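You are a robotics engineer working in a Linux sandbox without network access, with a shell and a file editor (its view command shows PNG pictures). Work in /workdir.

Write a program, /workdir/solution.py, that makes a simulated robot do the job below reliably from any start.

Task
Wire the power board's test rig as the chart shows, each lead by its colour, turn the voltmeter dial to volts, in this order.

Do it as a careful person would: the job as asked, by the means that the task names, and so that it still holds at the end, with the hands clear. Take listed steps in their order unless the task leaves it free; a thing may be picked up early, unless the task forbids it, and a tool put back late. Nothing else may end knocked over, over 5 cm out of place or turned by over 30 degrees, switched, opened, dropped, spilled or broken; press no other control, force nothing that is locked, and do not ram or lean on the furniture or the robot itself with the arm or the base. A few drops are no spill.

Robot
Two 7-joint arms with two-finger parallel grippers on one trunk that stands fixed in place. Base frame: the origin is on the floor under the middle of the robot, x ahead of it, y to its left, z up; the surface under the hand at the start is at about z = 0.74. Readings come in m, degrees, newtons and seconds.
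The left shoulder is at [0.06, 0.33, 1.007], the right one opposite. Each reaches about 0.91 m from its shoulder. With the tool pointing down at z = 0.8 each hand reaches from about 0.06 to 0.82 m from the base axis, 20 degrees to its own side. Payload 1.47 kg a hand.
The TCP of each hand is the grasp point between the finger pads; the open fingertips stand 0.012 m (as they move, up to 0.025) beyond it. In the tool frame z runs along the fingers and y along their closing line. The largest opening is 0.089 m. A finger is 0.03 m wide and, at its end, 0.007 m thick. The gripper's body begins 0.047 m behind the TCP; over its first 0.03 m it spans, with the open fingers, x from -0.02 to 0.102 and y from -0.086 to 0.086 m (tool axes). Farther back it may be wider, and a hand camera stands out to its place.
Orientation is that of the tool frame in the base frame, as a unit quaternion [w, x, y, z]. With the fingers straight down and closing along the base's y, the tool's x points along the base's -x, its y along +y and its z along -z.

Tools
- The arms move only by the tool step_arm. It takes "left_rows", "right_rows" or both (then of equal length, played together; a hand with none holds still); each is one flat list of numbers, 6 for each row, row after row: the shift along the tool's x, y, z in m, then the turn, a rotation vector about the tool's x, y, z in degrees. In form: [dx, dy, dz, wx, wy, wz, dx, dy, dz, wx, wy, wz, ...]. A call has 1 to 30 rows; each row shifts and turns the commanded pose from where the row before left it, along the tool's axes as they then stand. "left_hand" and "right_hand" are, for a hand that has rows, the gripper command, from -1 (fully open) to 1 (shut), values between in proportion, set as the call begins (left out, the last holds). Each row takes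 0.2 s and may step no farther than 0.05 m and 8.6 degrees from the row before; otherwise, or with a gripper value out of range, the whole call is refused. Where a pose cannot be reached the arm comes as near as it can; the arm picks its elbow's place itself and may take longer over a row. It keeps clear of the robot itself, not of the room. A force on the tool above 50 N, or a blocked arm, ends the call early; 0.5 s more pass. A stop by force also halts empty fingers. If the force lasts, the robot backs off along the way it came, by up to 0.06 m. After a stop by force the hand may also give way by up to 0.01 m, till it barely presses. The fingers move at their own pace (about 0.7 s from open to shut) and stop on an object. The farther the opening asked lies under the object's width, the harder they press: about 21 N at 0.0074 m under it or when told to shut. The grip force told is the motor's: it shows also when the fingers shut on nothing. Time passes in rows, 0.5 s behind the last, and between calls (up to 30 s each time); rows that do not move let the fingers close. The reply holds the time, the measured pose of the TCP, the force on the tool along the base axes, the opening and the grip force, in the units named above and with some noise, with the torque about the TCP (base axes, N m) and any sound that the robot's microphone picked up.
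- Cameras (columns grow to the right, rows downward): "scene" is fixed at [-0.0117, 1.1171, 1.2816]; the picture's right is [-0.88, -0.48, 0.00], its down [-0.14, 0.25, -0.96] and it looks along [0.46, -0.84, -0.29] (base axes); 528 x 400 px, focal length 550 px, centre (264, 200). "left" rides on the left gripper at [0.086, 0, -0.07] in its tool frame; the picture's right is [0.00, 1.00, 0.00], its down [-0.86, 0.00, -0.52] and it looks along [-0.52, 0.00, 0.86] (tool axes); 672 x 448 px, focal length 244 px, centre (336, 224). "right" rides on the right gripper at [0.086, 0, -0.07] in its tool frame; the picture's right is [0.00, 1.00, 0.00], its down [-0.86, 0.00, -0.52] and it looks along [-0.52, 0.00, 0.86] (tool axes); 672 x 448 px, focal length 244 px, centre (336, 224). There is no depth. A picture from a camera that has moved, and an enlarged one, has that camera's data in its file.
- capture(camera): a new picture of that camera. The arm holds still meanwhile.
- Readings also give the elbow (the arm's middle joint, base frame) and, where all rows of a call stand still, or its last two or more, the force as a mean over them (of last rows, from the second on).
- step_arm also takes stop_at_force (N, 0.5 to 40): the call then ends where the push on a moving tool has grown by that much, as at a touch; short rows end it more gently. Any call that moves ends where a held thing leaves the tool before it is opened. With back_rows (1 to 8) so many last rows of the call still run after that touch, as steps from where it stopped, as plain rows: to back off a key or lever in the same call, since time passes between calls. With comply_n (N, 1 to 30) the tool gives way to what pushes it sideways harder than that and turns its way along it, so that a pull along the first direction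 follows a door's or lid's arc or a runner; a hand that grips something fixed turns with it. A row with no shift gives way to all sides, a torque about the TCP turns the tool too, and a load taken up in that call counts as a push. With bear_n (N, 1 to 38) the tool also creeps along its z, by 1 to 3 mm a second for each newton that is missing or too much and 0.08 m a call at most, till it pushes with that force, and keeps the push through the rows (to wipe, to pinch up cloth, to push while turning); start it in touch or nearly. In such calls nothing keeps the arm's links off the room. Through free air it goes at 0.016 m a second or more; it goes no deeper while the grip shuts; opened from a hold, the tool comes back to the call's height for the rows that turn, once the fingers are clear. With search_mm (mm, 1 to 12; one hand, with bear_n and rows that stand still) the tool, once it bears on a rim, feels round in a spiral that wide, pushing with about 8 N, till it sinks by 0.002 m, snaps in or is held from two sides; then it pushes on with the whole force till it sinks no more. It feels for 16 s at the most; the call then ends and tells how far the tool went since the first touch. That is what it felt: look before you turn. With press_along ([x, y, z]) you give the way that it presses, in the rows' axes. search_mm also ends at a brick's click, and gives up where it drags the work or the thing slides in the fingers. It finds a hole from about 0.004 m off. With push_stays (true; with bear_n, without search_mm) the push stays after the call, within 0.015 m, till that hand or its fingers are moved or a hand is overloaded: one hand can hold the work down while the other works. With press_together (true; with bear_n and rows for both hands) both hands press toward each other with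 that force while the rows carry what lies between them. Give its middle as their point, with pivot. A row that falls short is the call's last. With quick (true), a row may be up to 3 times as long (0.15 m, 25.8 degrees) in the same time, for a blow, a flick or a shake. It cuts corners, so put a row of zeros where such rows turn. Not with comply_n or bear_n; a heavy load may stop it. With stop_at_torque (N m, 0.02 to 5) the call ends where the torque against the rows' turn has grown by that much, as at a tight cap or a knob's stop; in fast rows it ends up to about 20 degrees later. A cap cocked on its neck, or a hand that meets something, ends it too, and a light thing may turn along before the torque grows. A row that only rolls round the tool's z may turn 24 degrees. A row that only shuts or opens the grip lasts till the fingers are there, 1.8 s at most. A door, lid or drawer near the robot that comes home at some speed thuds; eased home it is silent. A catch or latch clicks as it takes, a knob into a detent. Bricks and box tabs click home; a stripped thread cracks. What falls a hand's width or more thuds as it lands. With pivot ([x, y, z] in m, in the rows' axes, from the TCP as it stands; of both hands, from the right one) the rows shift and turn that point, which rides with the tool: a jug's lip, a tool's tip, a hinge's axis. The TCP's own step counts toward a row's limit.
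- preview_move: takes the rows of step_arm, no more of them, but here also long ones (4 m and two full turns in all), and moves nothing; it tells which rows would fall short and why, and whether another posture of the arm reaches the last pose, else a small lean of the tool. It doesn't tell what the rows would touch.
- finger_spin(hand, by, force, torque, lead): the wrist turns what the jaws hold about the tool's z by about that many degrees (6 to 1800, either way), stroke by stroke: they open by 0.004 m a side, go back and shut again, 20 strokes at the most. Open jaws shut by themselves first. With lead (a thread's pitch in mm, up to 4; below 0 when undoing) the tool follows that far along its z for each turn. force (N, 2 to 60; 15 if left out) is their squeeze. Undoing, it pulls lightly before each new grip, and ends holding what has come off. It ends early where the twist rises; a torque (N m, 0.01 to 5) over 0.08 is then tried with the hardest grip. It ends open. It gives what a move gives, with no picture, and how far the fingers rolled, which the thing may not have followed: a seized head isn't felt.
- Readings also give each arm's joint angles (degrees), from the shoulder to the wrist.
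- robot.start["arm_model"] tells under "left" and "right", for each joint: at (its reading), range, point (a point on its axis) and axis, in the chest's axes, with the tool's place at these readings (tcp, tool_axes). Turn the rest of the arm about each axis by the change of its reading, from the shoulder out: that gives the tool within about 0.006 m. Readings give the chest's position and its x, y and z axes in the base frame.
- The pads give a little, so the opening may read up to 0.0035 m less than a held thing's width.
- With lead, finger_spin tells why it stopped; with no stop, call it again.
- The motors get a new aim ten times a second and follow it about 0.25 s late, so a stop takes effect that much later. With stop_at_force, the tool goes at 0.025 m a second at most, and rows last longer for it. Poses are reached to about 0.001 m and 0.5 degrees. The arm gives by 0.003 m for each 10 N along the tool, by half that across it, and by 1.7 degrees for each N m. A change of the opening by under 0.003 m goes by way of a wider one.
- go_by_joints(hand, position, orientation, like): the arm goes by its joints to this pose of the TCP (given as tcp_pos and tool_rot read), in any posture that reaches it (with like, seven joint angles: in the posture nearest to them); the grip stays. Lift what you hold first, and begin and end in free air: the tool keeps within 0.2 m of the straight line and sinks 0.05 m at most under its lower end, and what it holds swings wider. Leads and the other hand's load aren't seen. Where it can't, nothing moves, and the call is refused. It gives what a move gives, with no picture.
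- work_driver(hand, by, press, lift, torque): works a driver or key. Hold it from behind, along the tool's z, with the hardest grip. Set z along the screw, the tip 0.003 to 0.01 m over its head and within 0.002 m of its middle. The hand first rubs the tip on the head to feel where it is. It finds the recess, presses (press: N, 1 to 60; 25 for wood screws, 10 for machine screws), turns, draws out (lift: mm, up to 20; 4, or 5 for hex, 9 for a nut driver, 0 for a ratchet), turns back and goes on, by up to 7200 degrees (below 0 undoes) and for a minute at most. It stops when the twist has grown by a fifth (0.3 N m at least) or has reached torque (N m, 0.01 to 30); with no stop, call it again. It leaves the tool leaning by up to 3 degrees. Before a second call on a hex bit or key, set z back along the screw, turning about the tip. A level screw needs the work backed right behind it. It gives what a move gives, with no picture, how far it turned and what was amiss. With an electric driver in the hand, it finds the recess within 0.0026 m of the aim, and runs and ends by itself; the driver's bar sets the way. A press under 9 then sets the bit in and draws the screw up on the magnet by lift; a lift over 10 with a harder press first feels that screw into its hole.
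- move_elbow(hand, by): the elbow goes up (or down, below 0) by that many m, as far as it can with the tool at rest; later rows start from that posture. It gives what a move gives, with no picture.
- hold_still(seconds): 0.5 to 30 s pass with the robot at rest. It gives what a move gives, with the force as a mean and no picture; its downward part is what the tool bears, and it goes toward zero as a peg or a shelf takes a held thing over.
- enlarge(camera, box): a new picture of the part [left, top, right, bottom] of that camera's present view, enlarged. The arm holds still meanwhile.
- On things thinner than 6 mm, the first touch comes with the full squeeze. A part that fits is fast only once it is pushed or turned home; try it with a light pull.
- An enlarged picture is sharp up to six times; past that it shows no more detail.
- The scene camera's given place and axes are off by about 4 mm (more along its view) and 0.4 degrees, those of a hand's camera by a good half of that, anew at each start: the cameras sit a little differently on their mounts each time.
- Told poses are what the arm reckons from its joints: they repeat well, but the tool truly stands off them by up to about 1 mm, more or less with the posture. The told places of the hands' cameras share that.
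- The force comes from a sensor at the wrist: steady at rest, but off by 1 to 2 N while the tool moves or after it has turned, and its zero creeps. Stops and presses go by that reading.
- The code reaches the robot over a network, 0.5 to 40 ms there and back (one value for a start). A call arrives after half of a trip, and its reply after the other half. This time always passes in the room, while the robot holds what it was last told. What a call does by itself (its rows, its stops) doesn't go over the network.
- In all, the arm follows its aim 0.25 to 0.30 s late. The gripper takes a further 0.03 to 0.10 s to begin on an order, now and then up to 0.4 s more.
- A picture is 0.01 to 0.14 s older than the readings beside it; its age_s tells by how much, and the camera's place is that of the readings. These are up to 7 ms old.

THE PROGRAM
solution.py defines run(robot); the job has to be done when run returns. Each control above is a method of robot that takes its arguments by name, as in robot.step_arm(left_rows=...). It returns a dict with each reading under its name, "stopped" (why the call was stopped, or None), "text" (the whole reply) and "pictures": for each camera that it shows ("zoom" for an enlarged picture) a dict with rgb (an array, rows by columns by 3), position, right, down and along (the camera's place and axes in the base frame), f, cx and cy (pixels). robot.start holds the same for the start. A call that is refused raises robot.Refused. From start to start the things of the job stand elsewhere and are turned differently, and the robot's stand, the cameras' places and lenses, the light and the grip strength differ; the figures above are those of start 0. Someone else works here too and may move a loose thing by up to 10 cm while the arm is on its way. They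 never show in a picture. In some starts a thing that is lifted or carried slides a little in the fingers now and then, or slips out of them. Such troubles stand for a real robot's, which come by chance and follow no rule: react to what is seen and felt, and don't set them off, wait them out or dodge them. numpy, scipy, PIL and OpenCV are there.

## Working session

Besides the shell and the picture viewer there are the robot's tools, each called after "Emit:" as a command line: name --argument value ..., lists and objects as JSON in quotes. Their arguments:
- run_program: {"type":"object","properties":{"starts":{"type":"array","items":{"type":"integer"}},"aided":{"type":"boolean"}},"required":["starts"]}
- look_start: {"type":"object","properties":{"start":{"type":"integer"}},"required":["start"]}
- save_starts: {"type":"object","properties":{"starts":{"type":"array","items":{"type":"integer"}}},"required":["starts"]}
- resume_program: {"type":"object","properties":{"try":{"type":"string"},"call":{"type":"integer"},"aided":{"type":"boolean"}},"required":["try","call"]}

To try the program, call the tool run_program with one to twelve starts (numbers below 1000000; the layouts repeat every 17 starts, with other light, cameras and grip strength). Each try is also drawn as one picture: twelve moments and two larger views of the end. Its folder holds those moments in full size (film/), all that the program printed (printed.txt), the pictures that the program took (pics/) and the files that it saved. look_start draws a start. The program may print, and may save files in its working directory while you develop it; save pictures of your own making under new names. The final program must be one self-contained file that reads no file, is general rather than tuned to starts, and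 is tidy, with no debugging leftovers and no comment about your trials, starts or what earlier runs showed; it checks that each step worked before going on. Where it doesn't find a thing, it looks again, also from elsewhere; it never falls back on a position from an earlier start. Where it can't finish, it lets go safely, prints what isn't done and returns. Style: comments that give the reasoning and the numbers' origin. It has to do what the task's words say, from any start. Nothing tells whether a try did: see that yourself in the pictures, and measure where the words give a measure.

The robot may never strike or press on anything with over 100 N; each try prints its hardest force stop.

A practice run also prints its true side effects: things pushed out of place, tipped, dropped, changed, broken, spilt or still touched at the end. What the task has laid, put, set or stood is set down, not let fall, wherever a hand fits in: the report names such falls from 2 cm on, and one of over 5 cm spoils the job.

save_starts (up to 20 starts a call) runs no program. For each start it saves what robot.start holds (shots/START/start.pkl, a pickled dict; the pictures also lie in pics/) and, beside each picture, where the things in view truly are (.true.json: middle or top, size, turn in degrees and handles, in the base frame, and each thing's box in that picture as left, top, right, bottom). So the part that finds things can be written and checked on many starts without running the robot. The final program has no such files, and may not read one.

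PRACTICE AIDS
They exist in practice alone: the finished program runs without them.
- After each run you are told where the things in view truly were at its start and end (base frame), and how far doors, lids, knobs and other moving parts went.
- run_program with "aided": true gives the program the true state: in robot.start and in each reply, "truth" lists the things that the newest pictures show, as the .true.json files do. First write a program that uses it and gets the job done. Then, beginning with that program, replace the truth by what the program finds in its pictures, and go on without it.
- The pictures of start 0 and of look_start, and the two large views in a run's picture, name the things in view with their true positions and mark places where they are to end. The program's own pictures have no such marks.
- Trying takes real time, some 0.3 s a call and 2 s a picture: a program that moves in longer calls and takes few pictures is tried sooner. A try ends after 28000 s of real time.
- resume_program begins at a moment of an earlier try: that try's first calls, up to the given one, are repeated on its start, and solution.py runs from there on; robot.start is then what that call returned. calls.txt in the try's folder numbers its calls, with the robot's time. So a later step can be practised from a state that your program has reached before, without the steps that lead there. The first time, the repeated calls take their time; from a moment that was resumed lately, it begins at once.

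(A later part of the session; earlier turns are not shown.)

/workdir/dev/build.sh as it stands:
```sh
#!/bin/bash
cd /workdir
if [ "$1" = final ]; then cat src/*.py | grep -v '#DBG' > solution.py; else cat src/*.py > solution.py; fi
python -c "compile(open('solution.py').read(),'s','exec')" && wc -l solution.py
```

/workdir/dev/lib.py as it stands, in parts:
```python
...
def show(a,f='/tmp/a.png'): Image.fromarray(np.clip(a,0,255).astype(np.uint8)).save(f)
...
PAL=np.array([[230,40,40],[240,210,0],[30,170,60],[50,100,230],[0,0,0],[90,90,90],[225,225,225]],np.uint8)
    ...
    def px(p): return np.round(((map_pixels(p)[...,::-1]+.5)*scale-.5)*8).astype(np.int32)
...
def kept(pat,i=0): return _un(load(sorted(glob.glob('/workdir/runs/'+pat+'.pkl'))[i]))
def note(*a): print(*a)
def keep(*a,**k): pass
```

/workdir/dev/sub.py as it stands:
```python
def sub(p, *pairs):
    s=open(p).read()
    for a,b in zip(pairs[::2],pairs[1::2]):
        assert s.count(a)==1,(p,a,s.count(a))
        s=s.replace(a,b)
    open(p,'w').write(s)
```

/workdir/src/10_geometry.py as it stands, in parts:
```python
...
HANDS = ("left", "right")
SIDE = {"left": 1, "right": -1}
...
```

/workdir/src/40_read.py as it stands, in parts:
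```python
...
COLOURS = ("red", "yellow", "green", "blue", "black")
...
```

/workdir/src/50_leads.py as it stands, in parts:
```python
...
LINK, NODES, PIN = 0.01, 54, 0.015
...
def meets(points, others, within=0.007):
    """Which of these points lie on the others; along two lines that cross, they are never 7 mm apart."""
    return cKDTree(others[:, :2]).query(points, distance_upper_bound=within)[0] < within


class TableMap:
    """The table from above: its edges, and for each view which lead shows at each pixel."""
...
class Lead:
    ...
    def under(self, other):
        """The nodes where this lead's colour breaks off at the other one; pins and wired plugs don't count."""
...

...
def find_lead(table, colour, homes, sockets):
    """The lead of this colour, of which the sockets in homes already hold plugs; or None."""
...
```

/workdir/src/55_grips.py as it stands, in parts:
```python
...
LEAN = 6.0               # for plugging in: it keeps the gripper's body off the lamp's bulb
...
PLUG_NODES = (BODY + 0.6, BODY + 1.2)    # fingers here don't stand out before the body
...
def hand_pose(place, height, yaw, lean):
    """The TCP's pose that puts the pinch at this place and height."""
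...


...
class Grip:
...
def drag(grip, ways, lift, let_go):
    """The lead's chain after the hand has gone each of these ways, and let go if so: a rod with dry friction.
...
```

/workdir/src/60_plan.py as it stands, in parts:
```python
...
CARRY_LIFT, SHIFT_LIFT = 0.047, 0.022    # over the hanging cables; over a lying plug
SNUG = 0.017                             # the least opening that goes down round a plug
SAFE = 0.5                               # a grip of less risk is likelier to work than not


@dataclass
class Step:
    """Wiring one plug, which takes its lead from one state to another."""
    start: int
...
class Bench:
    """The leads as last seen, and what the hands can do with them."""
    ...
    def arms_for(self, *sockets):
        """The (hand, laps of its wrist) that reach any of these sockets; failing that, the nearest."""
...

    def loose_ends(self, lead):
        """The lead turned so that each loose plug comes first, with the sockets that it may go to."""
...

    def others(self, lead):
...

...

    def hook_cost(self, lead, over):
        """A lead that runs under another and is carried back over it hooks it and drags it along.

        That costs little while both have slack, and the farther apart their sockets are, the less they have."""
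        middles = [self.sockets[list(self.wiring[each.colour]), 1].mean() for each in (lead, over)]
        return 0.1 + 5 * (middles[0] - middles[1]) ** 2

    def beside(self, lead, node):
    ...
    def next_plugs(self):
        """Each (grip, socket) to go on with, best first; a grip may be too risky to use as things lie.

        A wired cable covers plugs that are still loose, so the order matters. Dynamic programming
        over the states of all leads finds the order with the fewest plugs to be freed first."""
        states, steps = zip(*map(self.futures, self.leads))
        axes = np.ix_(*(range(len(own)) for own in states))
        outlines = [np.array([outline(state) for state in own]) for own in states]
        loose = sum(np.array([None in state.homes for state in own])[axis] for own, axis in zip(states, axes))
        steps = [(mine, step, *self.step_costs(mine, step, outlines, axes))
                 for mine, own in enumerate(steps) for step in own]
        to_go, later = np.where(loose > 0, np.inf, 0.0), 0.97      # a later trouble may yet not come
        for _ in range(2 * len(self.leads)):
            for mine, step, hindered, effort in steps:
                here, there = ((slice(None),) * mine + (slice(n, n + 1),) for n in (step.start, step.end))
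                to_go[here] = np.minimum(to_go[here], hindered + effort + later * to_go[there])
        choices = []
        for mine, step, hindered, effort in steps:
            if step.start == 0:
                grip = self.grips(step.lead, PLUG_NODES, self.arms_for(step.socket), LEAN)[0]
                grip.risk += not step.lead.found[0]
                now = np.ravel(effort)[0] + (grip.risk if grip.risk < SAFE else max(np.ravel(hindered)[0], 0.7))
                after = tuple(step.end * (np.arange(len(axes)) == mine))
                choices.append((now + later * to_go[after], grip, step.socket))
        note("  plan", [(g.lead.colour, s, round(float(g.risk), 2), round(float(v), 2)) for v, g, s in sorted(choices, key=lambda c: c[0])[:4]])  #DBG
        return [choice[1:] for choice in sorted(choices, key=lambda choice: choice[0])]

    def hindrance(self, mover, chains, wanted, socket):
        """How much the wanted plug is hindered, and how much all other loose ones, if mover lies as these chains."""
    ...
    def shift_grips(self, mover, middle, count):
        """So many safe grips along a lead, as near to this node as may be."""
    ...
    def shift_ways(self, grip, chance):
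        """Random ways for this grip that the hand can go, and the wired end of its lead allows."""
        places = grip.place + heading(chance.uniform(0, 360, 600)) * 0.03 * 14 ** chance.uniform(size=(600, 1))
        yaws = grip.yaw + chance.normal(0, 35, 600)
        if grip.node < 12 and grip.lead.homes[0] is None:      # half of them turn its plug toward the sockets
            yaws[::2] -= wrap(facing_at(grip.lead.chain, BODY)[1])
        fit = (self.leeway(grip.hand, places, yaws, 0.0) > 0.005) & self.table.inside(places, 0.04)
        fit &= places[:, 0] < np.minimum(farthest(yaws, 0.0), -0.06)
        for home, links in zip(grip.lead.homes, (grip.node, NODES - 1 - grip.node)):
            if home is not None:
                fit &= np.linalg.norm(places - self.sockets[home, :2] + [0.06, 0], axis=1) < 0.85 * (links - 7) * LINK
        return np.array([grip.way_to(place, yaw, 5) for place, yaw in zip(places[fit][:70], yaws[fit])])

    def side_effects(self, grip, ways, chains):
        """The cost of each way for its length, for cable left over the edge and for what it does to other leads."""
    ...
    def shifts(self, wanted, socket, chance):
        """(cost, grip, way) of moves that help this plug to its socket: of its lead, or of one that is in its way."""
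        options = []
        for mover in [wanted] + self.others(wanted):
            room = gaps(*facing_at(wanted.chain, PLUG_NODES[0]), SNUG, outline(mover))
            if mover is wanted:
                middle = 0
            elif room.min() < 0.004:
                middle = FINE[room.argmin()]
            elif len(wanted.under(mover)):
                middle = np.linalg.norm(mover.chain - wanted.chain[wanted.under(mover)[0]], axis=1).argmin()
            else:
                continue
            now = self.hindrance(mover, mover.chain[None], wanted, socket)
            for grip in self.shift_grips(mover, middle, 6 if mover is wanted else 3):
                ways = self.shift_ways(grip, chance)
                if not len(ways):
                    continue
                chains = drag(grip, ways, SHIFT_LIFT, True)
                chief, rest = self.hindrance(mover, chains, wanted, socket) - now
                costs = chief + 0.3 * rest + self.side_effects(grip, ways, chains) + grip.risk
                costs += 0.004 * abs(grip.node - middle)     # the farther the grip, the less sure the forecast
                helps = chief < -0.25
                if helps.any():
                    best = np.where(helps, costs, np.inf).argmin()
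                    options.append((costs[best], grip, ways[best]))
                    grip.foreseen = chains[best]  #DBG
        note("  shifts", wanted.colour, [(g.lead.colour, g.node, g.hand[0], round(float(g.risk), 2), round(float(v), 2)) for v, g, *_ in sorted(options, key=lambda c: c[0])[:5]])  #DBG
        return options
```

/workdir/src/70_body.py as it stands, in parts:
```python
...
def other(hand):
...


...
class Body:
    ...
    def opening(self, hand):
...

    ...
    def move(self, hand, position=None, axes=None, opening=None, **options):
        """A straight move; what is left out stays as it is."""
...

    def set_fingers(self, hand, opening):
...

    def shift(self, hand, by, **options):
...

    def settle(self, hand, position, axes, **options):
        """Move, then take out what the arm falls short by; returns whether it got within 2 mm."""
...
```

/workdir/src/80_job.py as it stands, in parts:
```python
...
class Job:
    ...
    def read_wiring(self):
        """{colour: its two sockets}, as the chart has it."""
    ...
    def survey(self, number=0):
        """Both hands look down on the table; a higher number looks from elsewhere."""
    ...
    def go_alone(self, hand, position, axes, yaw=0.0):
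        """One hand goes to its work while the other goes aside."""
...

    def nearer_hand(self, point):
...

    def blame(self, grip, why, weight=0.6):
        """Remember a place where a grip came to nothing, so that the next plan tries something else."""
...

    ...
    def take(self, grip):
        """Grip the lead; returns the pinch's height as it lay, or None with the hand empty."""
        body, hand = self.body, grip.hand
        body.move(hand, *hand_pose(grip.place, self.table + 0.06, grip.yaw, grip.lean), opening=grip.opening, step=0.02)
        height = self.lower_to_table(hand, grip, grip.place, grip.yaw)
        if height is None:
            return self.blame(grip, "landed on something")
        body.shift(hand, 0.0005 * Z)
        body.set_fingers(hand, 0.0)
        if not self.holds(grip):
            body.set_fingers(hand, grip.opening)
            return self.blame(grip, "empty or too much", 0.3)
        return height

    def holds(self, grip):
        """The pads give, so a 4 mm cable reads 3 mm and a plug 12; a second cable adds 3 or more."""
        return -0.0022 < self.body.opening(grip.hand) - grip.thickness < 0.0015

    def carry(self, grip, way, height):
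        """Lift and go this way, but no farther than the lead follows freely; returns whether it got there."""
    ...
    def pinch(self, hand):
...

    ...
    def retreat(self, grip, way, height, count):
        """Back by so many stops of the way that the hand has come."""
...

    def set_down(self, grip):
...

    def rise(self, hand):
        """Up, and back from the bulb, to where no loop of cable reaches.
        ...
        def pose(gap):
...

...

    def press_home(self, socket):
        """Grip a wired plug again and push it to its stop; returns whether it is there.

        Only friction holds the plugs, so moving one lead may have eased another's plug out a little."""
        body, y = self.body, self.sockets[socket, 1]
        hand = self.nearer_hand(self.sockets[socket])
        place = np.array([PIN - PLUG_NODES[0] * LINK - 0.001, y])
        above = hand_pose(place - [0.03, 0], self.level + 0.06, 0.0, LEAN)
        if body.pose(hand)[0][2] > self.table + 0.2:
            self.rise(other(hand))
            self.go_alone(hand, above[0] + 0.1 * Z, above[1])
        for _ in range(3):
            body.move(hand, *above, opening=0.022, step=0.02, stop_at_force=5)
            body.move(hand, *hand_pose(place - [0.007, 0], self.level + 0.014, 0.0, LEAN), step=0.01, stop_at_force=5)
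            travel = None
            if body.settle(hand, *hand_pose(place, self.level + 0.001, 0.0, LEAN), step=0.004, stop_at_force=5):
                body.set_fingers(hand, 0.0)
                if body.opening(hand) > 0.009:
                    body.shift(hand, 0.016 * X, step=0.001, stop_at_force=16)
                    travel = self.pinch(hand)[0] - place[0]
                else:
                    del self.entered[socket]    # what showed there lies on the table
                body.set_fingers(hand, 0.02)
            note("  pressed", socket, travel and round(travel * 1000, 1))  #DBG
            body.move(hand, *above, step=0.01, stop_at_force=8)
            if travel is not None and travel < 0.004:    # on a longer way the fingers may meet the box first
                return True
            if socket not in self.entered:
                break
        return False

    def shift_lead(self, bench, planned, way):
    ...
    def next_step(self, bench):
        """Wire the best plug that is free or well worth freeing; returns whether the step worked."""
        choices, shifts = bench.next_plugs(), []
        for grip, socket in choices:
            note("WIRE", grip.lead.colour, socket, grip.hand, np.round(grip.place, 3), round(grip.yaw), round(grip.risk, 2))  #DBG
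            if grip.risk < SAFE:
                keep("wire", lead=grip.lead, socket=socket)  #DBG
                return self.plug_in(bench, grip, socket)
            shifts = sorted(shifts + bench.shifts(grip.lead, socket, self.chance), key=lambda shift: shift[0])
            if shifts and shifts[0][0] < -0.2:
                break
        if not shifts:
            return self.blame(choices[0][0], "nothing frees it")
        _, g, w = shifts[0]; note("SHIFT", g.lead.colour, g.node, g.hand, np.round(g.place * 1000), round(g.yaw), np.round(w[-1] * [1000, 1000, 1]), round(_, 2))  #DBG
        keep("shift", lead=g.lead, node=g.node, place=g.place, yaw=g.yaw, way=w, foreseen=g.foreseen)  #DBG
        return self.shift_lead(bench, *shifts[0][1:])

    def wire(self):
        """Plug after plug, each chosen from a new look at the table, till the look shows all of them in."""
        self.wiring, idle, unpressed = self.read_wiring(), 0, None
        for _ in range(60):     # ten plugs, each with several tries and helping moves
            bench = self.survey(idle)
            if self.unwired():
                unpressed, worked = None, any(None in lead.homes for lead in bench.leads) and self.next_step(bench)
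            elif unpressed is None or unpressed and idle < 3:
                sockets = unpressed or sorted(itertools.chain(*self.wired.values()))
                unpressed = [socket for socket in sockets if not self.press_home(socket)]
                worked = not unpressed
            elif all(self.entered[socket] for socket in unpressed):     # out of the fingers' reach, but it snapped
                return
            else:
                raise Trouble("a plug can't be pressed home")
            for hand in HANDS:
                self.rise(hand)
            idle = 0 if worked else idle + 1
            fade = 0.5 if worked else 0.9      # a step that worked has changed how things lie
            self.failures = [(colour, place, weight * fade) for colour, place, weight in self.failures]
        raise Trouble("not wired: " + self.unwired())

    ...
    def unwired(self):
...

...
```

View /tmp/b.png

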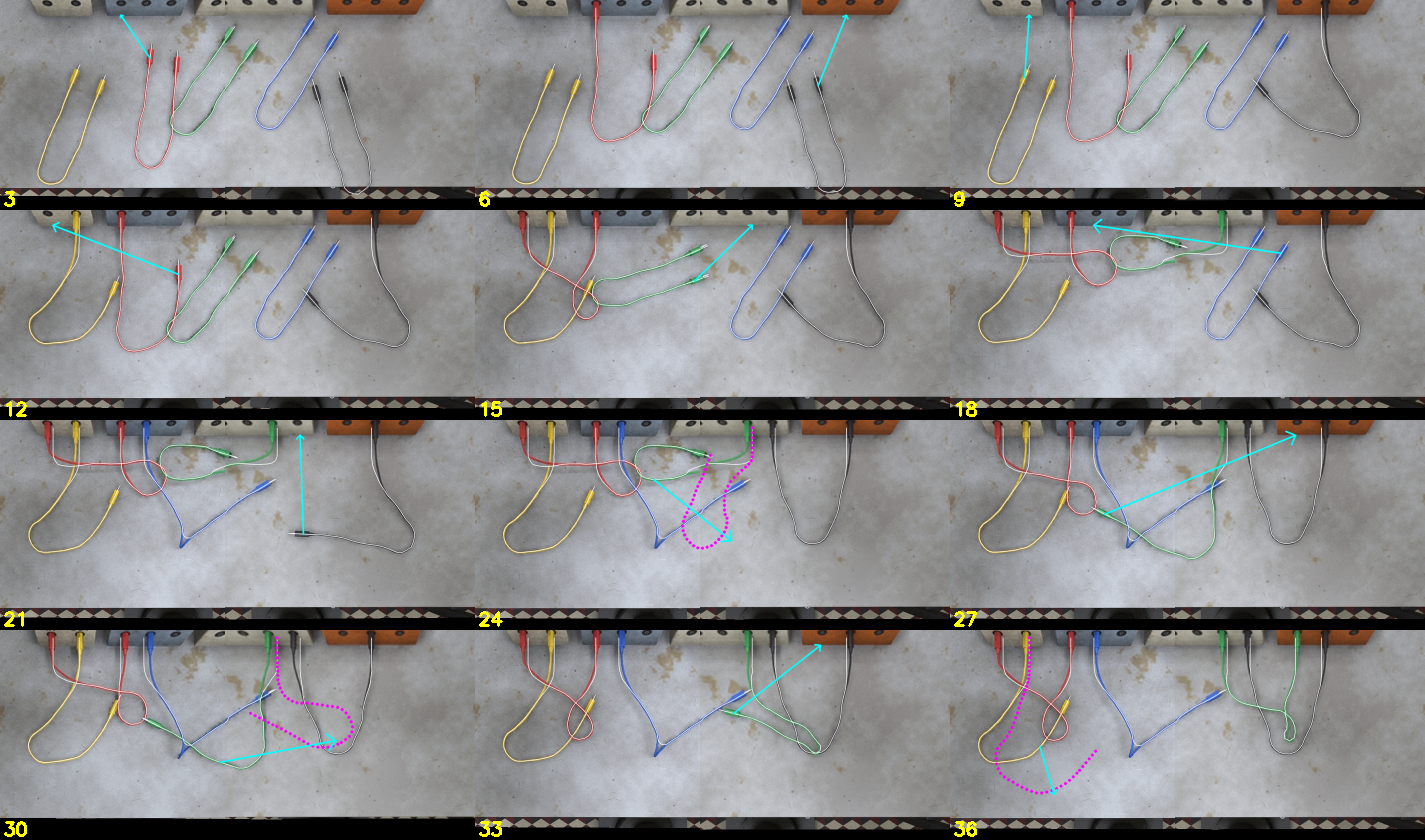

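View /tmp/a.png

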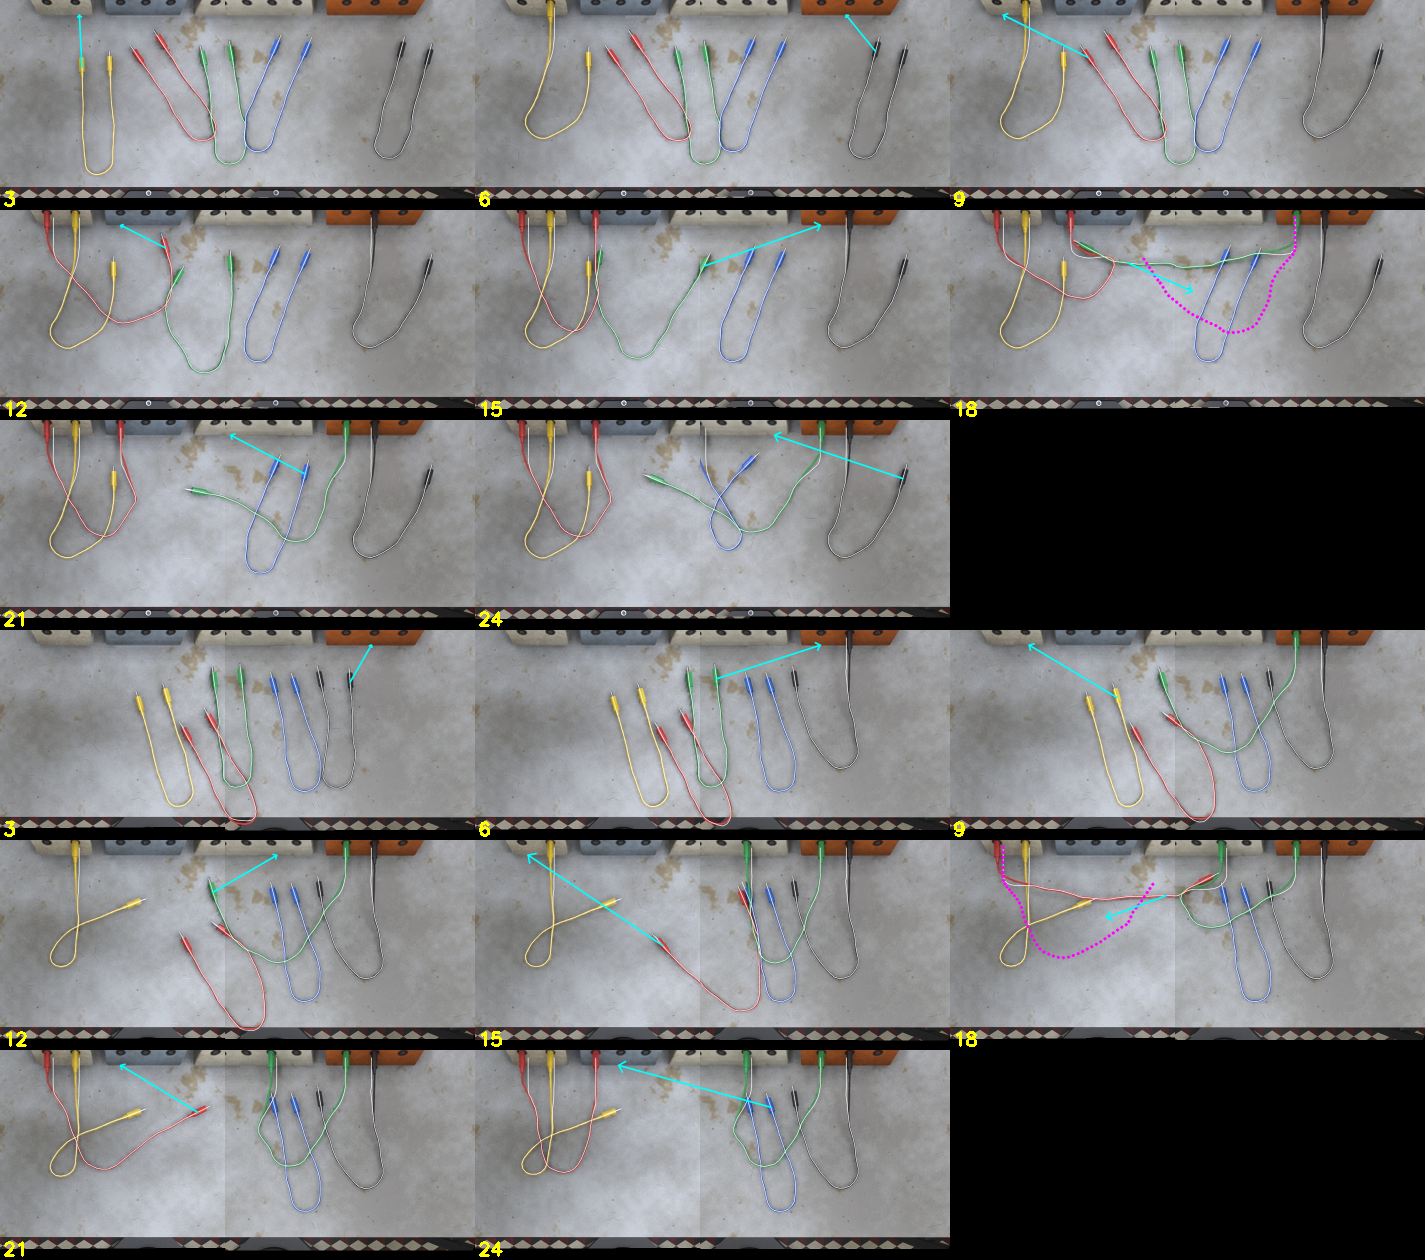

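```bash
cd /workdir && python - <<'EOF'
import glob,re,collections
c=collections.Counter()
for f in sorted(glob.glob('runs/01[689]_*/log.txt')):
    s=[re.match(r'SURVEY (\{.*?\})',l).group(1) for l in open(f) if l.startswith('SURVEY')]
    import itertools
    runs=[len(list(g))-1 for k,g in itertools.groupby(s)][:-1]
    print(f.split('/')[1],runs); c.update(runs)
print(sorted(c.items()))
EOF
cat dev/sub.py dev/t23.py; grep -h "table.*near\|edges" runs/019_start36/log.txt | head -3
```

```text
016_start26 [0, 0, 0, 0, 0, 0, 0, 0, 0, 6, 0, 4]
016_start27 [0, 0, 0, 0, 0, 0, 2, 2, 1, 0]
016_start28 [0, 0, 0, 0, 0, 0, 0, 10, 5]
016_start29 [0, 0, 0, 0, 1, 0, 0, 0, 1, 0]
016_start30 [0, 0, 0, 0, 0, 2, 1, 1, 0, 1]
016_start31 [0, 0, 0, 0, 0, 0, 0, 0, 0, 0]
016_start32 [0, 0, 0, 0, 0, 0, 0, 0, 0, 0]
016_start33 [0, 0, 0, 0, 0, 0, 0, 8, 6, 2]
018_start28 [0, 0, 0, 0, 0, 1, 1, 1, 2, 0]
018_start33 [0, 0, 0, 0, 0, 0, 0, 0, 1, 1]
018_start34 [0, 0, 0, 0, 0, 0, 0, 1, 0, 0]
018_start35 [0, 0, 0, 0, 2, 2, 0, 0, 0, 1]
019_start36 [0, 0, 0, 0, 0, 0, 0, 3, 1, 0]
019_start37 [0, 0, 0, 0, 0, 0, 0, 0, 1, 0]
019_start38 [0, 0, 0, 0, 0, 1, 1, 1, 0, 1]
019_start39 [0, 0, 0, 0, 0, 0, 1, 1, 1, 0]
019_start40 [0, 0, 0, 0, 0, 1, 0, 0, 0, 0]
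019_start41 [0, 0, 0, 0, 0, 0, 0, 1, 1, 0]
019_start42 [0, 0, 0, 0, 1, 0, 0, 0, 1, 8]
019_start43 [0, 0, 0, 0, 0, 0, 0, 0, 1, 1]
019_start44 [0, 0, 0, 0, 0, 1, 1, 0, 1, 2]
019_start45 [0, 0, 0, 0, 0, 1, 2, 3, 0, 0]
019_start46 [0, 0, 0, 0, 0, 0, 0, 1, 0, 1]
019_start47 [0, 0, 0, 0, 0, 1, 0, 0, 0, 2]
[(0, 186), (1, 36), (2, 10), (3, 2), (4, 1), (5, 1), (6, 2), (8, 2), (10, 1)]
def sub(p, *pairs):
    s=open(p).read()
    for a,b in zip(pairs[::2],pairs[1::2]):
        assert s.count(a)==1,(p,a,s.count(a))
        s=s.replace(a,b)
    open(p,'w').write(s)
# plan on kept surveys: t23.py run:k ...
exec(open('dev/lib.py').read())
WIR=dict(red=(2,0),yellow=(1,5),green=(8,10),blue=(3,6),black=(9,11))
for a in sys.argv[1:]:
    run,k=a.split(':'); K=kept(f'{run}/k{int(k):03d}_survey'); R=kept(f'{run}/k*_rig'); t0=time.process_time(); t=TableMap(K['views'],K['table'])
    leads=[find_lead(t,c,K['wired'][c],R['sockets']) for c in COLOURS]
    sh={h:((np.array([0.06,SIDE[h]*.33,1.007])-R['origin'])@R['axes'])[:2] for h in HANDS}
    b=Bench(t,[l for l in leads if l],R['sockets'],WIR,sh,K['failures']); print('==',a,[(l.colour,o.colour,l.under(o).tolist()) for l in b.leads for o in b.others(l) if len(l.under(o))])
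    t1=time.process_time(); ch=b.next_plugs(); t2=time.process_time(); sf=[]
    for g,s in ch:
        print('  ',g.lead.colour,s,g.hand,g.laps,round(g.yaw),round(g.risk,2),g.pinned)
        if g.risk<.5: break
        sf=sorted(sf+b.shifts(g.lead,s,np.random.default_rng(0)),key=lambda x:x[0])
        if sf and sf[0][0]<-.2: break
    if sf: c,g,w=sf[0]; print('  SHIFT',round(c,2),g.lead.colour,g.node,g.hand,g.place.round(3),round(g.yaw),w[-1].round(3),g.foreseen[3].round(3))
    print('  time',round(t1-t0,1),round(t2-t1,1),round(time.process_time()-t2,1))
```

```bash
cd /workdir && cp -r src old/src_020 && python - <<'EOF'
exec(open('dev/sub.py').read())
sub('src/60_plan.py',
'''    def hook_cost(self, lead, over):
        """A lead that runs under another and is carried back over it hooks it and drags it along.

        That costs little while both have slack, and the farther apart their sockets are, the less they have."""
        middles = [self.sockets[list(self.wiring[each.colour]), 1].mean() for each in (lead, over)]
        return 0.1 + 5 * (middles[0] - middles[1]) ** 2
''',
'''    def span(self, *leads):
        """From the middle of one lead's two sockets to that of another's."""
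        return np.ptp([self.sockets[list(self.wiring[lead.colour]), 1].mean() for lead in leads])

    def hook_cost(self, lead, over):
        """A lead that runs under another and is carried back over it hooks it and drags it along.

        That costs little while both have slack, and the farther apart their sockets are, the less they have."""
        return 0.1 + 5 * self.span(lead, over) ** 2

    def holders(self, lead):
        """The leads, further wired than this one, that are linked with it like rings and would leave it too short.

        Two linked cables of 0.42 m span 0.31 m, once their bends are taken off."""
        return [each for each in self.others(lead) if each.homes.count(None) < lead.homes.count(None)
                and self.span(lead, each) > 0.31 and len(lead.under(each)) and len(each.under(lead))]
''',
'''for place, yaw in zip(places[fit][:70], yaws[fit])])
''','''for place, yaw in zip(places[fit], yaws[fit])]).reshape(-1, 5, 3)
''',
'''                ways = self.shift_ways(grip, chance)
''','''                ways = self.shift_ways(grip, chance)[:70]
''',
'''        return options
''','''        return options

    def draws(self, grip, knot, chance):
        """(cost, grip, way) of moves that draw a lead's first plug toward the node where it is caught, and past it."""
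        lead, ways = grip.lead, self.shift_ways(grip, chance)
        # How much is yet to come through afterwards; what holds the lead gives by some 0.1 m first.
        left = grip.node * LINK + 0.1 - np.linalg.norm(ways[:, -1, :2] - lead.chain[knot], axis=1)
        best = [number for number in np.argsort(np.abs(left))[:50] if left[number] < knot * LINK + 0.05]
        if not best:
            return []
        ways, chains = ways[best], drag(grip, ways[best], SHIFT_LIFT, True)
        costs = 5 * np.maximum(left[best], 0) + self.side_effects(grip, ways, chains) + grip.risk
        costs += 0.3 * self.hindrance(lead, chains, lead, self.wiring[lead.colour][0])[1]
        grip.foreseen = chains[costs.argmin()]  #DBG
        return [(cost, grip, way) for cost, way in zip(costs, ways)]

    def unlinkings(self, chance):
        """The moves that draw a loose end through its link with a lead that is wired at both ends."""
        options = []
        for lead in self.leads:
            for holder, (turned, _) in itertools.product(self.holders(lead), self.loose_ends(lead)):
                knot = np.flatnonzero(meets(turned.chain, holder.chain, 0.013))[-1]
                if None not in holder.homes:
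                    for grip in [each for each in self.shift_grips(turned, knot + 6, 12) if each.node > knot][:3]:
                        options += self.draws(grip, knot, chance)
        return options

    def unpluggings(self, lead, chance):
        """The moves that take a lead's wired plug, which comes last, and draw the whole lead out by it."""
        if lead.homes[1] is None:
            return []
        loose, place = replace(lead, homes=(None, None)), self.sockets[lead.homes[1], :2] - [0.06, 0]
        grips = [Grip(loose, NODES - 1 - PLUG_NODES[0], hand, laps, place, 0.0, LEAN, SNUG)
                 for hand, laps in self.arms_for(lead.homes[1]) if laps == 0]
        return [option for grip in grips for option in self.draws(grip, NODES // 2, chance)]
''')
sub('src/80_job.py',
'''    def press_home(self, socket):
        """Grip a wired plug again and push it to its stop; returns whether it is there.

        Only friction holds the plugs, so moving one lead may have eased another's plug out a little."""
        body, y = self.body, self.sockets[socket, 1]
        hand = self.nearer_hand(self.sockets[socket])
        place = np.array([PIN - PLUG_NODES[0] * LINK - 0.001, y])
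        above = hand_pose(place - [0.03, 0], self.level + 0.06, 0.0, LEAN)
        if body.pose(hand)[0][2] > self.table + 0.2:
            self.rise(other(hand))
            self.go_alone(hand, above[0] + 0.1 * Z, above[1])
        for _ in range(3):
            body.move(hand, *above, opening=0.022, step=0.02, stop_at_force=5)
            body.move(hand, *hand_pose(place - [0.007, 0], self.level + 0.014, 0.0, LEAN), step=0.01, stop_at_force=5)
            travel = None
            if body.settle(hand, *hand_pose(place, self.level + 0.001, 0.0, LEAN), step=0.004, stop_at_force=5):
                body.set_fingers(hand, 0.0)
                if body.opening(hand) > 0.009:
                    body.shift(hand, 0.016 * X, step=0.001, stop_at_force=16)
                    travel = self.pinch(hand)[0] - place[0]
                else:
                    del self.entered[socket]    # what showed there lies on the table
                body.set_fingers(hand, 0.02)
            note("  pressed", socket, travel and round(travel * 1000, 1))  #DBG
            body.move(hand, *above, step=0.01, stop_at_force=8)
            if travel is not None and travel < 0.004:    # on a longer way the fingers may meet the box first
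                return True
            if socket not in self.entered:
                break
        return False
''',
'''    def at_socket(self, socket, back, up):
        """The hand's pose for gripping the plug in this socket, or so far off it."""
        place = [PIN - PLUG_NODES[0] * LINK - back, self.sockets[socket, 1]]
        return hand_pose(place, self.level + up, 0.0, LEAN)

    def take_wired(self, hand, socket):
        """Grip the plug that is in this socket; returns whether the hand holds it."""
        body, above = self.body, self.at_socket(socket, 0.031, 0.06)
        if body.pose(hand)[0][2] > self.table + 0.2:
            self.rise(other(hand))
            self.go_alone(hand, above[0] + 0.1 * Z, above[1])
        body.move(hand, *above, opening=0.022, step=0.02, stop_at_force=5)
        body.move(hand, *self.at_socket(socket, 0.008, 0.014), step=0.01, stop_at_force=5)
        if not body.settle(hand, *self.at_socket(socket, 0.001, 0.001), step=0.004, stop_at_force=5):
            return False
        body.set_fingers(hand, 0.0)
        if body.opening(hand) < 0.009:
            del self.entered[socket]    # what showed there lies on the table
            body.set_fingers(hand, 0.02)
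        return socket in self.entered

    def press_home(self, socket):
        """Grip a wired plug again and push it to its stop; returns whether it is there.

        Only friction holds the plugs, so moving one lead may have eased another's plug out a little."""
        body, hand, travel = self.body, self.nearer_hand(self.sockets[socket]), np.inf
        for _ in range(3):
            if self.take_wired(hand, socket):
                body.shift(hand, 0.016 * X, step=0.001, stop_at_force=16)
                travel = (body.pose(hand)[0] - self.at_socket(socket, 0.001, 0.001)[0])[0]
                body.set_fingers(hand, 0.02)
            note("  pressed", socket, round(travel * 1000, 1))  #DBG
            body.move(hand, *self.at_socket(socket, 0.031, 0.06), step=0.01, stop_at_force=8)
            if travel < 0.004 or socket not in self.entered:    # on a longer way the fingers may meet the box first
                break
        return travel < 0.004

    def lay_elsewhere(self, grip, way, height):
        arrived = self.carry(grip, way, height)
        if not arrived:
            self.retreat(grip, way, height, 1)      # a taut cable would spring from the fingers
        self.set_down(grip)
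        return arrived or self.blame(grip, "shift cut short", 0.2)

    def unplug(self, socket, grip, way):
        """Draw a plug from its socket, and its lead after it along this way."""
        if not self.take_wired(grip.hand, socket):
            return False
        self.body.move(grip.hand, *self.at_socket(socket, 0.025, 0.001), step=0.002, stop_at_force=25)
        if self.body.opening(grip.hand) < 0.009:
            self.body.set_fingers(grip.hand, 0.02)
            return False
        del self.entered[socket]
        return self.lay_elsewhere(grip, np.vstack([[*grip.place, grip.yaw], way]), self.level + 0.011)
''',
'''        if height is None:
            return False
        arrived = self.carry(grip, way, height + SHIFT_LIFT)
        if not arrived:
            self.retreat(grip, way, height + SHIFT_LIFT, 1)      # a taut cable would spring from the fingers
        self.set_down(grip)
        return arrived or self.blame(grip, "shift cut short", 0.2)

    def next_step(self, bench):
        """Wire the best plug that is free or well worth freeing; returns whether the step worked."""
        choices, shifts = bench.next_plugs(), []
''',
'''        return height is not None and self.lay_elsewhere(grip, way, height + SHIFT_LIFT)

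    def next_step(self, bench, stalled):
        """Wire the best plug that is free or well worth freeing; returns whether the step worked.

        Linked leads are parted before more cables cover them. Freeing a plug takes up to three steps; where
        twice as many have passed (stalled counts them), its lead is taken out to be begun again."""
        choices, shifts = bench.next_plugs(), []
        if stalled % 7 < 3:
            if draws := bench.unlinkings(self.chance):
                _, g, w = min(draws, key=cost_of); note("DRAW", g.lead.colour, g.node, g.hand, np.round(g.place * 1000), round(g.yaw), np.round(w[-1] * [1000, 1000, 1]), round(_, 2))  #DBG
                keep("shift", lead=g.lead, node=g.node, place=g.place, yaw=g.yaw, way=w, foreseen=g.foreseen)  #DBG
                return self.shift_lead(bench, *min(draws, key=cost_of)[1:])
            choices.sort(key=lambda choice: len(bench.holders(choice[0].lead)))
        elif stalled % 7 == 6:
            lead = choices[0][0].lead
            if draws := bench.unpluggings(lead, self.chance):
                _, g, w = min(draws, key=cost_of); note("UNPLUG", g.lead.colour, g.node, g.hand, np.round(g.place * 1000), round(g.yaw), np.round(w[-1] * [1000, 1000, 1]), round(_, 2))  #DBG
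                keep("shift", lead=g.lead, node=g.node, place=g.place, yaw=g.yaw, way=w, foreseen=g.foreseen)  #DBG
                return self.unplug(lead.homes[1], *min(draws, key=cost_of)[1:])
''',
'''self.chance), key=lambda shift: shift[0])''','''self.chance), key=cost_of)''',
'''        self.wiring, idle, unpressed = self.read_wiring(), 0, None
        for _ in range(60):     # ten plugs, each with several tries and helping moves
            bench = self.survey(idle)
            if self.unwired():
                unpressed, worked = None, any(None in lead.homes for lead in bench.leads) and self.next_step(bench)
''',
'''        self.wiring, idle, stalled, unpressed = self.read_wiring(), 0, 0, None
        for _ in range(60):     # ten plugs, each with several tries and helping moves
            before, bench = self.wired, self.survey(idle)
            stalled = stalled + 1 if self.wired == before else 0
            if self.unwired():
                unpressed = None
                worked = any(None in lead.homes for lead in bench.leads) and self.next_step(bench, stalled)
''')
sub('src/60_plan.py','''SAFE = 0.5                               # a grip of less risk is likelier to work than not
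''','''SAFE = 0.5                               # a grip of less risk is likelier to work than not


def cost_of(option):
    return option[0]
''',
'''        return [choice[1:] for choice in sorted(choices, key=lambda choice: choice[0])]''','''        return [choice[1:] for choice in sorted(choices, key=cost_of)]''')
EOF
cat > dev/t26.py <<'EOF'
# draws on kept surveys: t26.py run:k ...
exec(open('dev/lib.py').read())
WIR=dict(red=(2,0),yellow=(1,5),green=(8,10),blue=(3,6),black=(9,11)); ims=[]
for a in sys.argv[1:]:
    run,k=a.split(':'); K=kept(f'{run}/k{int(k):03d}_survey'); R=kept(f'{run}/k*_rig'); t=TableMap(K['views'],K['table'])
    leads=[find_lead(t,c,K['wired'][c],R['sockets']) for c in COLOURS]
    sh={h:((np.array([0.06,SIDE[h]*.33,1.007])-R['origin'])@R['axes'])[:2] for h in HANDS}
    b=Bench(t,[l for l in leads if l],R['sockets'],WIR,sh,K['failures']); print('==',a,round(t.near,2),round(t.right,2),round(t.left,2),[(l.colour,o.colour) for l in b.leads for o in b.holders(l)])
    t0=time.process_time(); rng=np.random.default_rng(0); opts=[b.unlinkings(rng)]
    for l in b.leads:
        if l.colour in('red','green') and l.homes.count(None)==1: opts.append(b.unpluggings(b.loose_ends(l)[0][0],rng))
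    im=np.full((420,1300,3),220,np.uint8); px=lambda p:np.round((np.array([0.03,.65])-p)[...,::-1]*1000).astype(np.int32)
    for l in b.leads: cv2.polylines(im,[px(l.chain)],False,tuple(map(int,PAL[COLOURS.index(l.colour)])),4,cv2.LINE_AA)
    for i,o in enumerate(opts):
        if o:
            c,g,w=min(o,key=cost_of); print('  ',i,len(o),round(c,2),g.lead.colour,g.node,g.hand,g.place.round(3),round(g.yaw),w[-1].round(3))
            cv2.arrowedLine(im,tuple(map(int,px(g.place))),tuple(map(int,px(w[-1,:2]))),(255,0,255) if i else (0,200,200),3,cv2.LINE_AA,0,.05)
    print('  time',round(time.process_time()-t0,1)); ims.append(cv2.resize(im[:,150:1200],None,fx=.45,fy=.45,interpolation=cv2.INTER_AREA))
while len(ims)%3: ims.append(ims[0]*0)
show(np.vstack([np.hstack(ims[i:i+3]) for i in range(0,len(ims),3)]))
EOF
export OMP_NUM_THREADS=1; sh dev/build.sh; python dev/t26.py 019_start36:15 019_start36:18 019_start36:24 019_start47:15 019_start47:18 019_start45:15 019_start45:18 019_start38:36 019_start38:39 018_start28:15 018_start28:18 018_start33:18
```

```text
1831 solution.py
== 019_start36:15 -0.34 -0.64 0.47 [('green', 'red'), ('green', 'yellow')]
   0 300 0.47 green 37 right [-0.095  0.129] -71 [ -0.231  -0.216 -83.612]
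  time 1.1
== 019_start36:18 -0.34 -0.61 0.47 [('green', 'red')]
   0 96 0.53 green 29 left [-0.086  0.054] 99 [-1.10000e-01 -2.26000e-01  1.16868e+02]
   1 64 1.24 green 49.4 right [-0.06  -0.104] 0 [ -0.173  -0.424 -16.432]
  time 0.6
== 019_start36:24 -0.34 -0.64 0.48 [('green', 'red')]
   0 96 0.76 green 29 left [-0.086  0.055] 98 [-1.11000e-01 -2.25000e-01  1.15635e+02]
   1 65 0.89 green 49.4 right [-0.06  -0.104] 0 [ -0.173  -0.424 -16.432]
  time 0.6
== 019_start47:15 -0.34 -0.55 0.48 [('green', 'red')]
   0 150 0.29 green 19 left [-0.216  0.17 ] 31 [-0.291 -0.11  22.288]
  time 0.6
== 019_start47:18 -0.34 -0.55 0.48 [('green', 'red')]
   0 120 0.45 green 12 left [-0.076  0.094] 83 [-1.5700e-01 -3.5000e-02  6.9968e+01]
   1 22 1.31 green 49.4 right [-0.06 -0.24] 0 [ -0.257  -0.49  -62.793]
  time 0.5
== 019_start45:15 -0.34 -0.64 0.48 [('red', 'green')]
   0 127 0.31 red 33 left [-0.293 -0.044] 52 [-0.257  0.298  5.465]
  time 0.5
== 019_start45:18 -0.34 -0.64 0.48 [('red', 'green')]
   0 146 0.46 red 16 right [-0.082  0.059] -88 [ -0.159   0.251 -78.74 ]
   1 2 2.14 red 49.4 left [-0.06   0.344] 0 [-0.203  0.434  6.425]
  time 0.5
== 019_start38:36 -0.34 -0.61 0.48 [('green', 'red')]
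   0 150 0.66 green 23 left [-0.162  0.087] 103 [ -0.214  -0.176 127.803]
   1 56 1.32 green 49.4 right [-0.06  -0.103] 0 [-0.225 -0.487 -5.204]
  time 0.7
== 019_start38:39 -0.34 -0.61 0.48 [('green', 'red')]
   0 150 0.45 green 23 left [-0.162  0.087] 104 [ -0.225  -0.167 124.004]
   1 56 1.32 green 49.4 right [-0.06  -0.103] 0 [-0.225 -0.487 -5.204]
  time 0.7
== 018_start28:15 -0.34 -0.55 0.48 [('red', 'green')]
   0 127 0.32 red 33 left [-0.292 -0.046] 50 [-0.256  0.296  3.613]
  time 0.5
== 018_start28:18 -0.34 -0.55 0.48 [('red', 'green')]
   0 150 0.46 red 16 right [-0.084  0.057] -89 [ -0.161   0.249 -79.957]
   1 2 2.13 red 49.4 left [-0.06   0.344] 0 [-0.203  0.433  6.425]
  time 0.5
== 018_start33:18 -0.34 -0.64 0.48 []
   1 1 4.14 red 49.4 left [-0.06   0.344] 0 [-0.129 -0.05  -0.79 ]
   2 14 1.19 green 49.4 right [-0.06  -0.241] 0 [ -0.196  -0.586 -13.091]
  time 0.1
```

View /tmp/a.png

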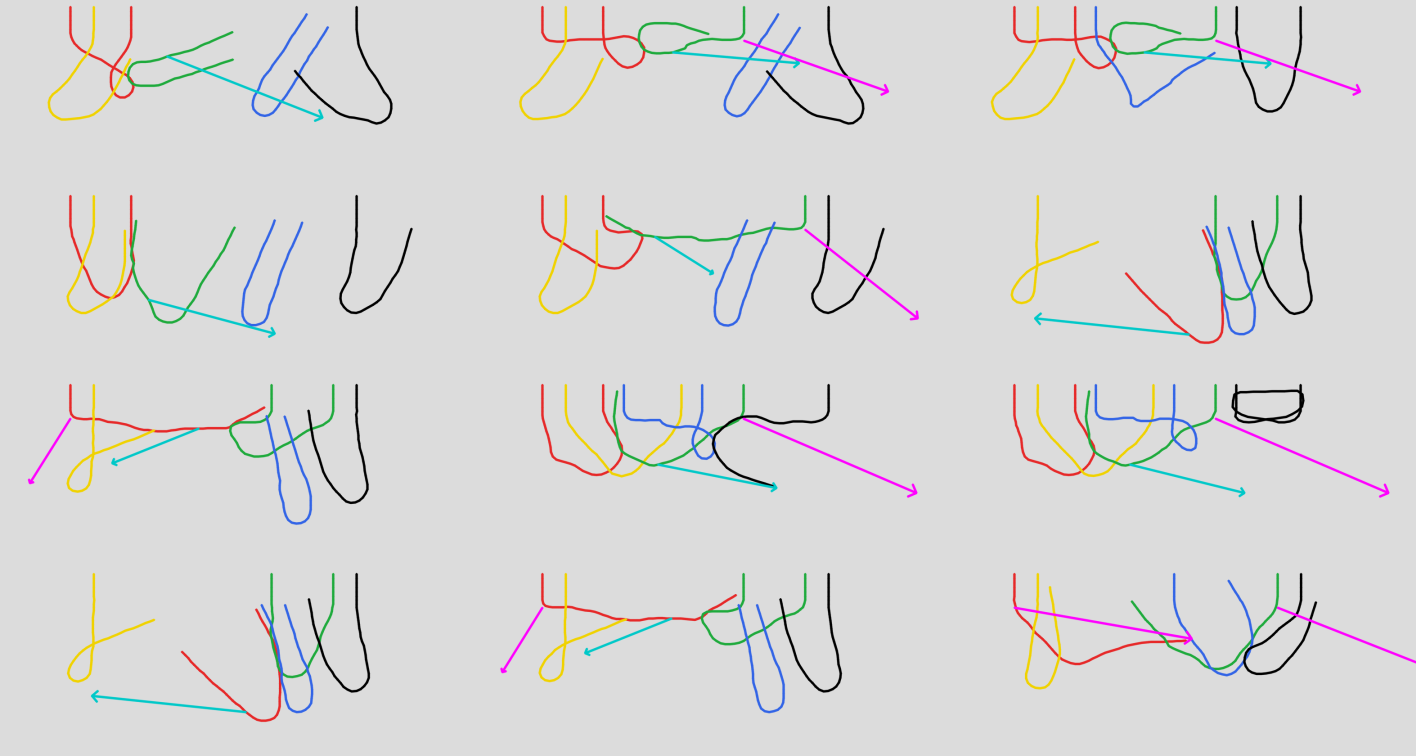

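```bash
cd /workdir && python - <<'EOF'
exec(open('dev/sub.py').read())
sub('src/60_plan.py',
'''        best = [number for number in np.argsort(np.abs(left))[:50] if left[number] < knot * LINK + 0.05]
        if not best:
            return []
''','''        best = np.argsort(np.abs(left))[:50]
        if not len(best):
            return []
''')
EOF
export OMP_NUM_THREADS=1; sh dev/build.sh; python dev/t26.py 019_start36:18 019_start45:18 018_start28:18 018_start33:18
```

```text
1831 solution.py
== 019_start36:18 -0.34 -0.61 0.47 [('green', 'red')]
   0 100 0.53 green 29 left [-0.086  0.054] 99 [-1.10000e-01 -2.26000e-01  1.16868e+02]
   1 100 1.24 green 49.4 right [-0.06  -0.104] 0 [ -0.173  -0.424 -16.432]
  time 0.7
== 019_start45:18 -0.34 -0.64 0.48 [('red', 'green')]
   0 150 0.46 red 16 right [-0.082  0.059] -88 [ -0.159   0.251 -78.74 ]
   1 50 2.04 red 49.4 left [-0.06   0.344] 0 [ -0.237   0.391 -22.041]
  time 0.7
== 018_start28:18 -0.34 -0.55 0.48 [('red', 'green')]
   0 150 0.46 red 16 right [-0.084  0.057] -89 [ -0.161   0.249 -79.957]
   1 50 2.03 red 49.4 left [-0.06   0.344] 0 [ -0.238   0.391 -22.041]
  time 0.7
== 018_start33:18 -0.34 -0.64 0.48 []
   1 50 2.17 red 49.4 left [-0.06   0.344] 0 [-0.08   0.427  5.33 ]
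   2 50 1.19 green 49.4 right [-0.06  -0.241] 0 [ -0.196  -0.586 -13.091]
  time 0.3
```

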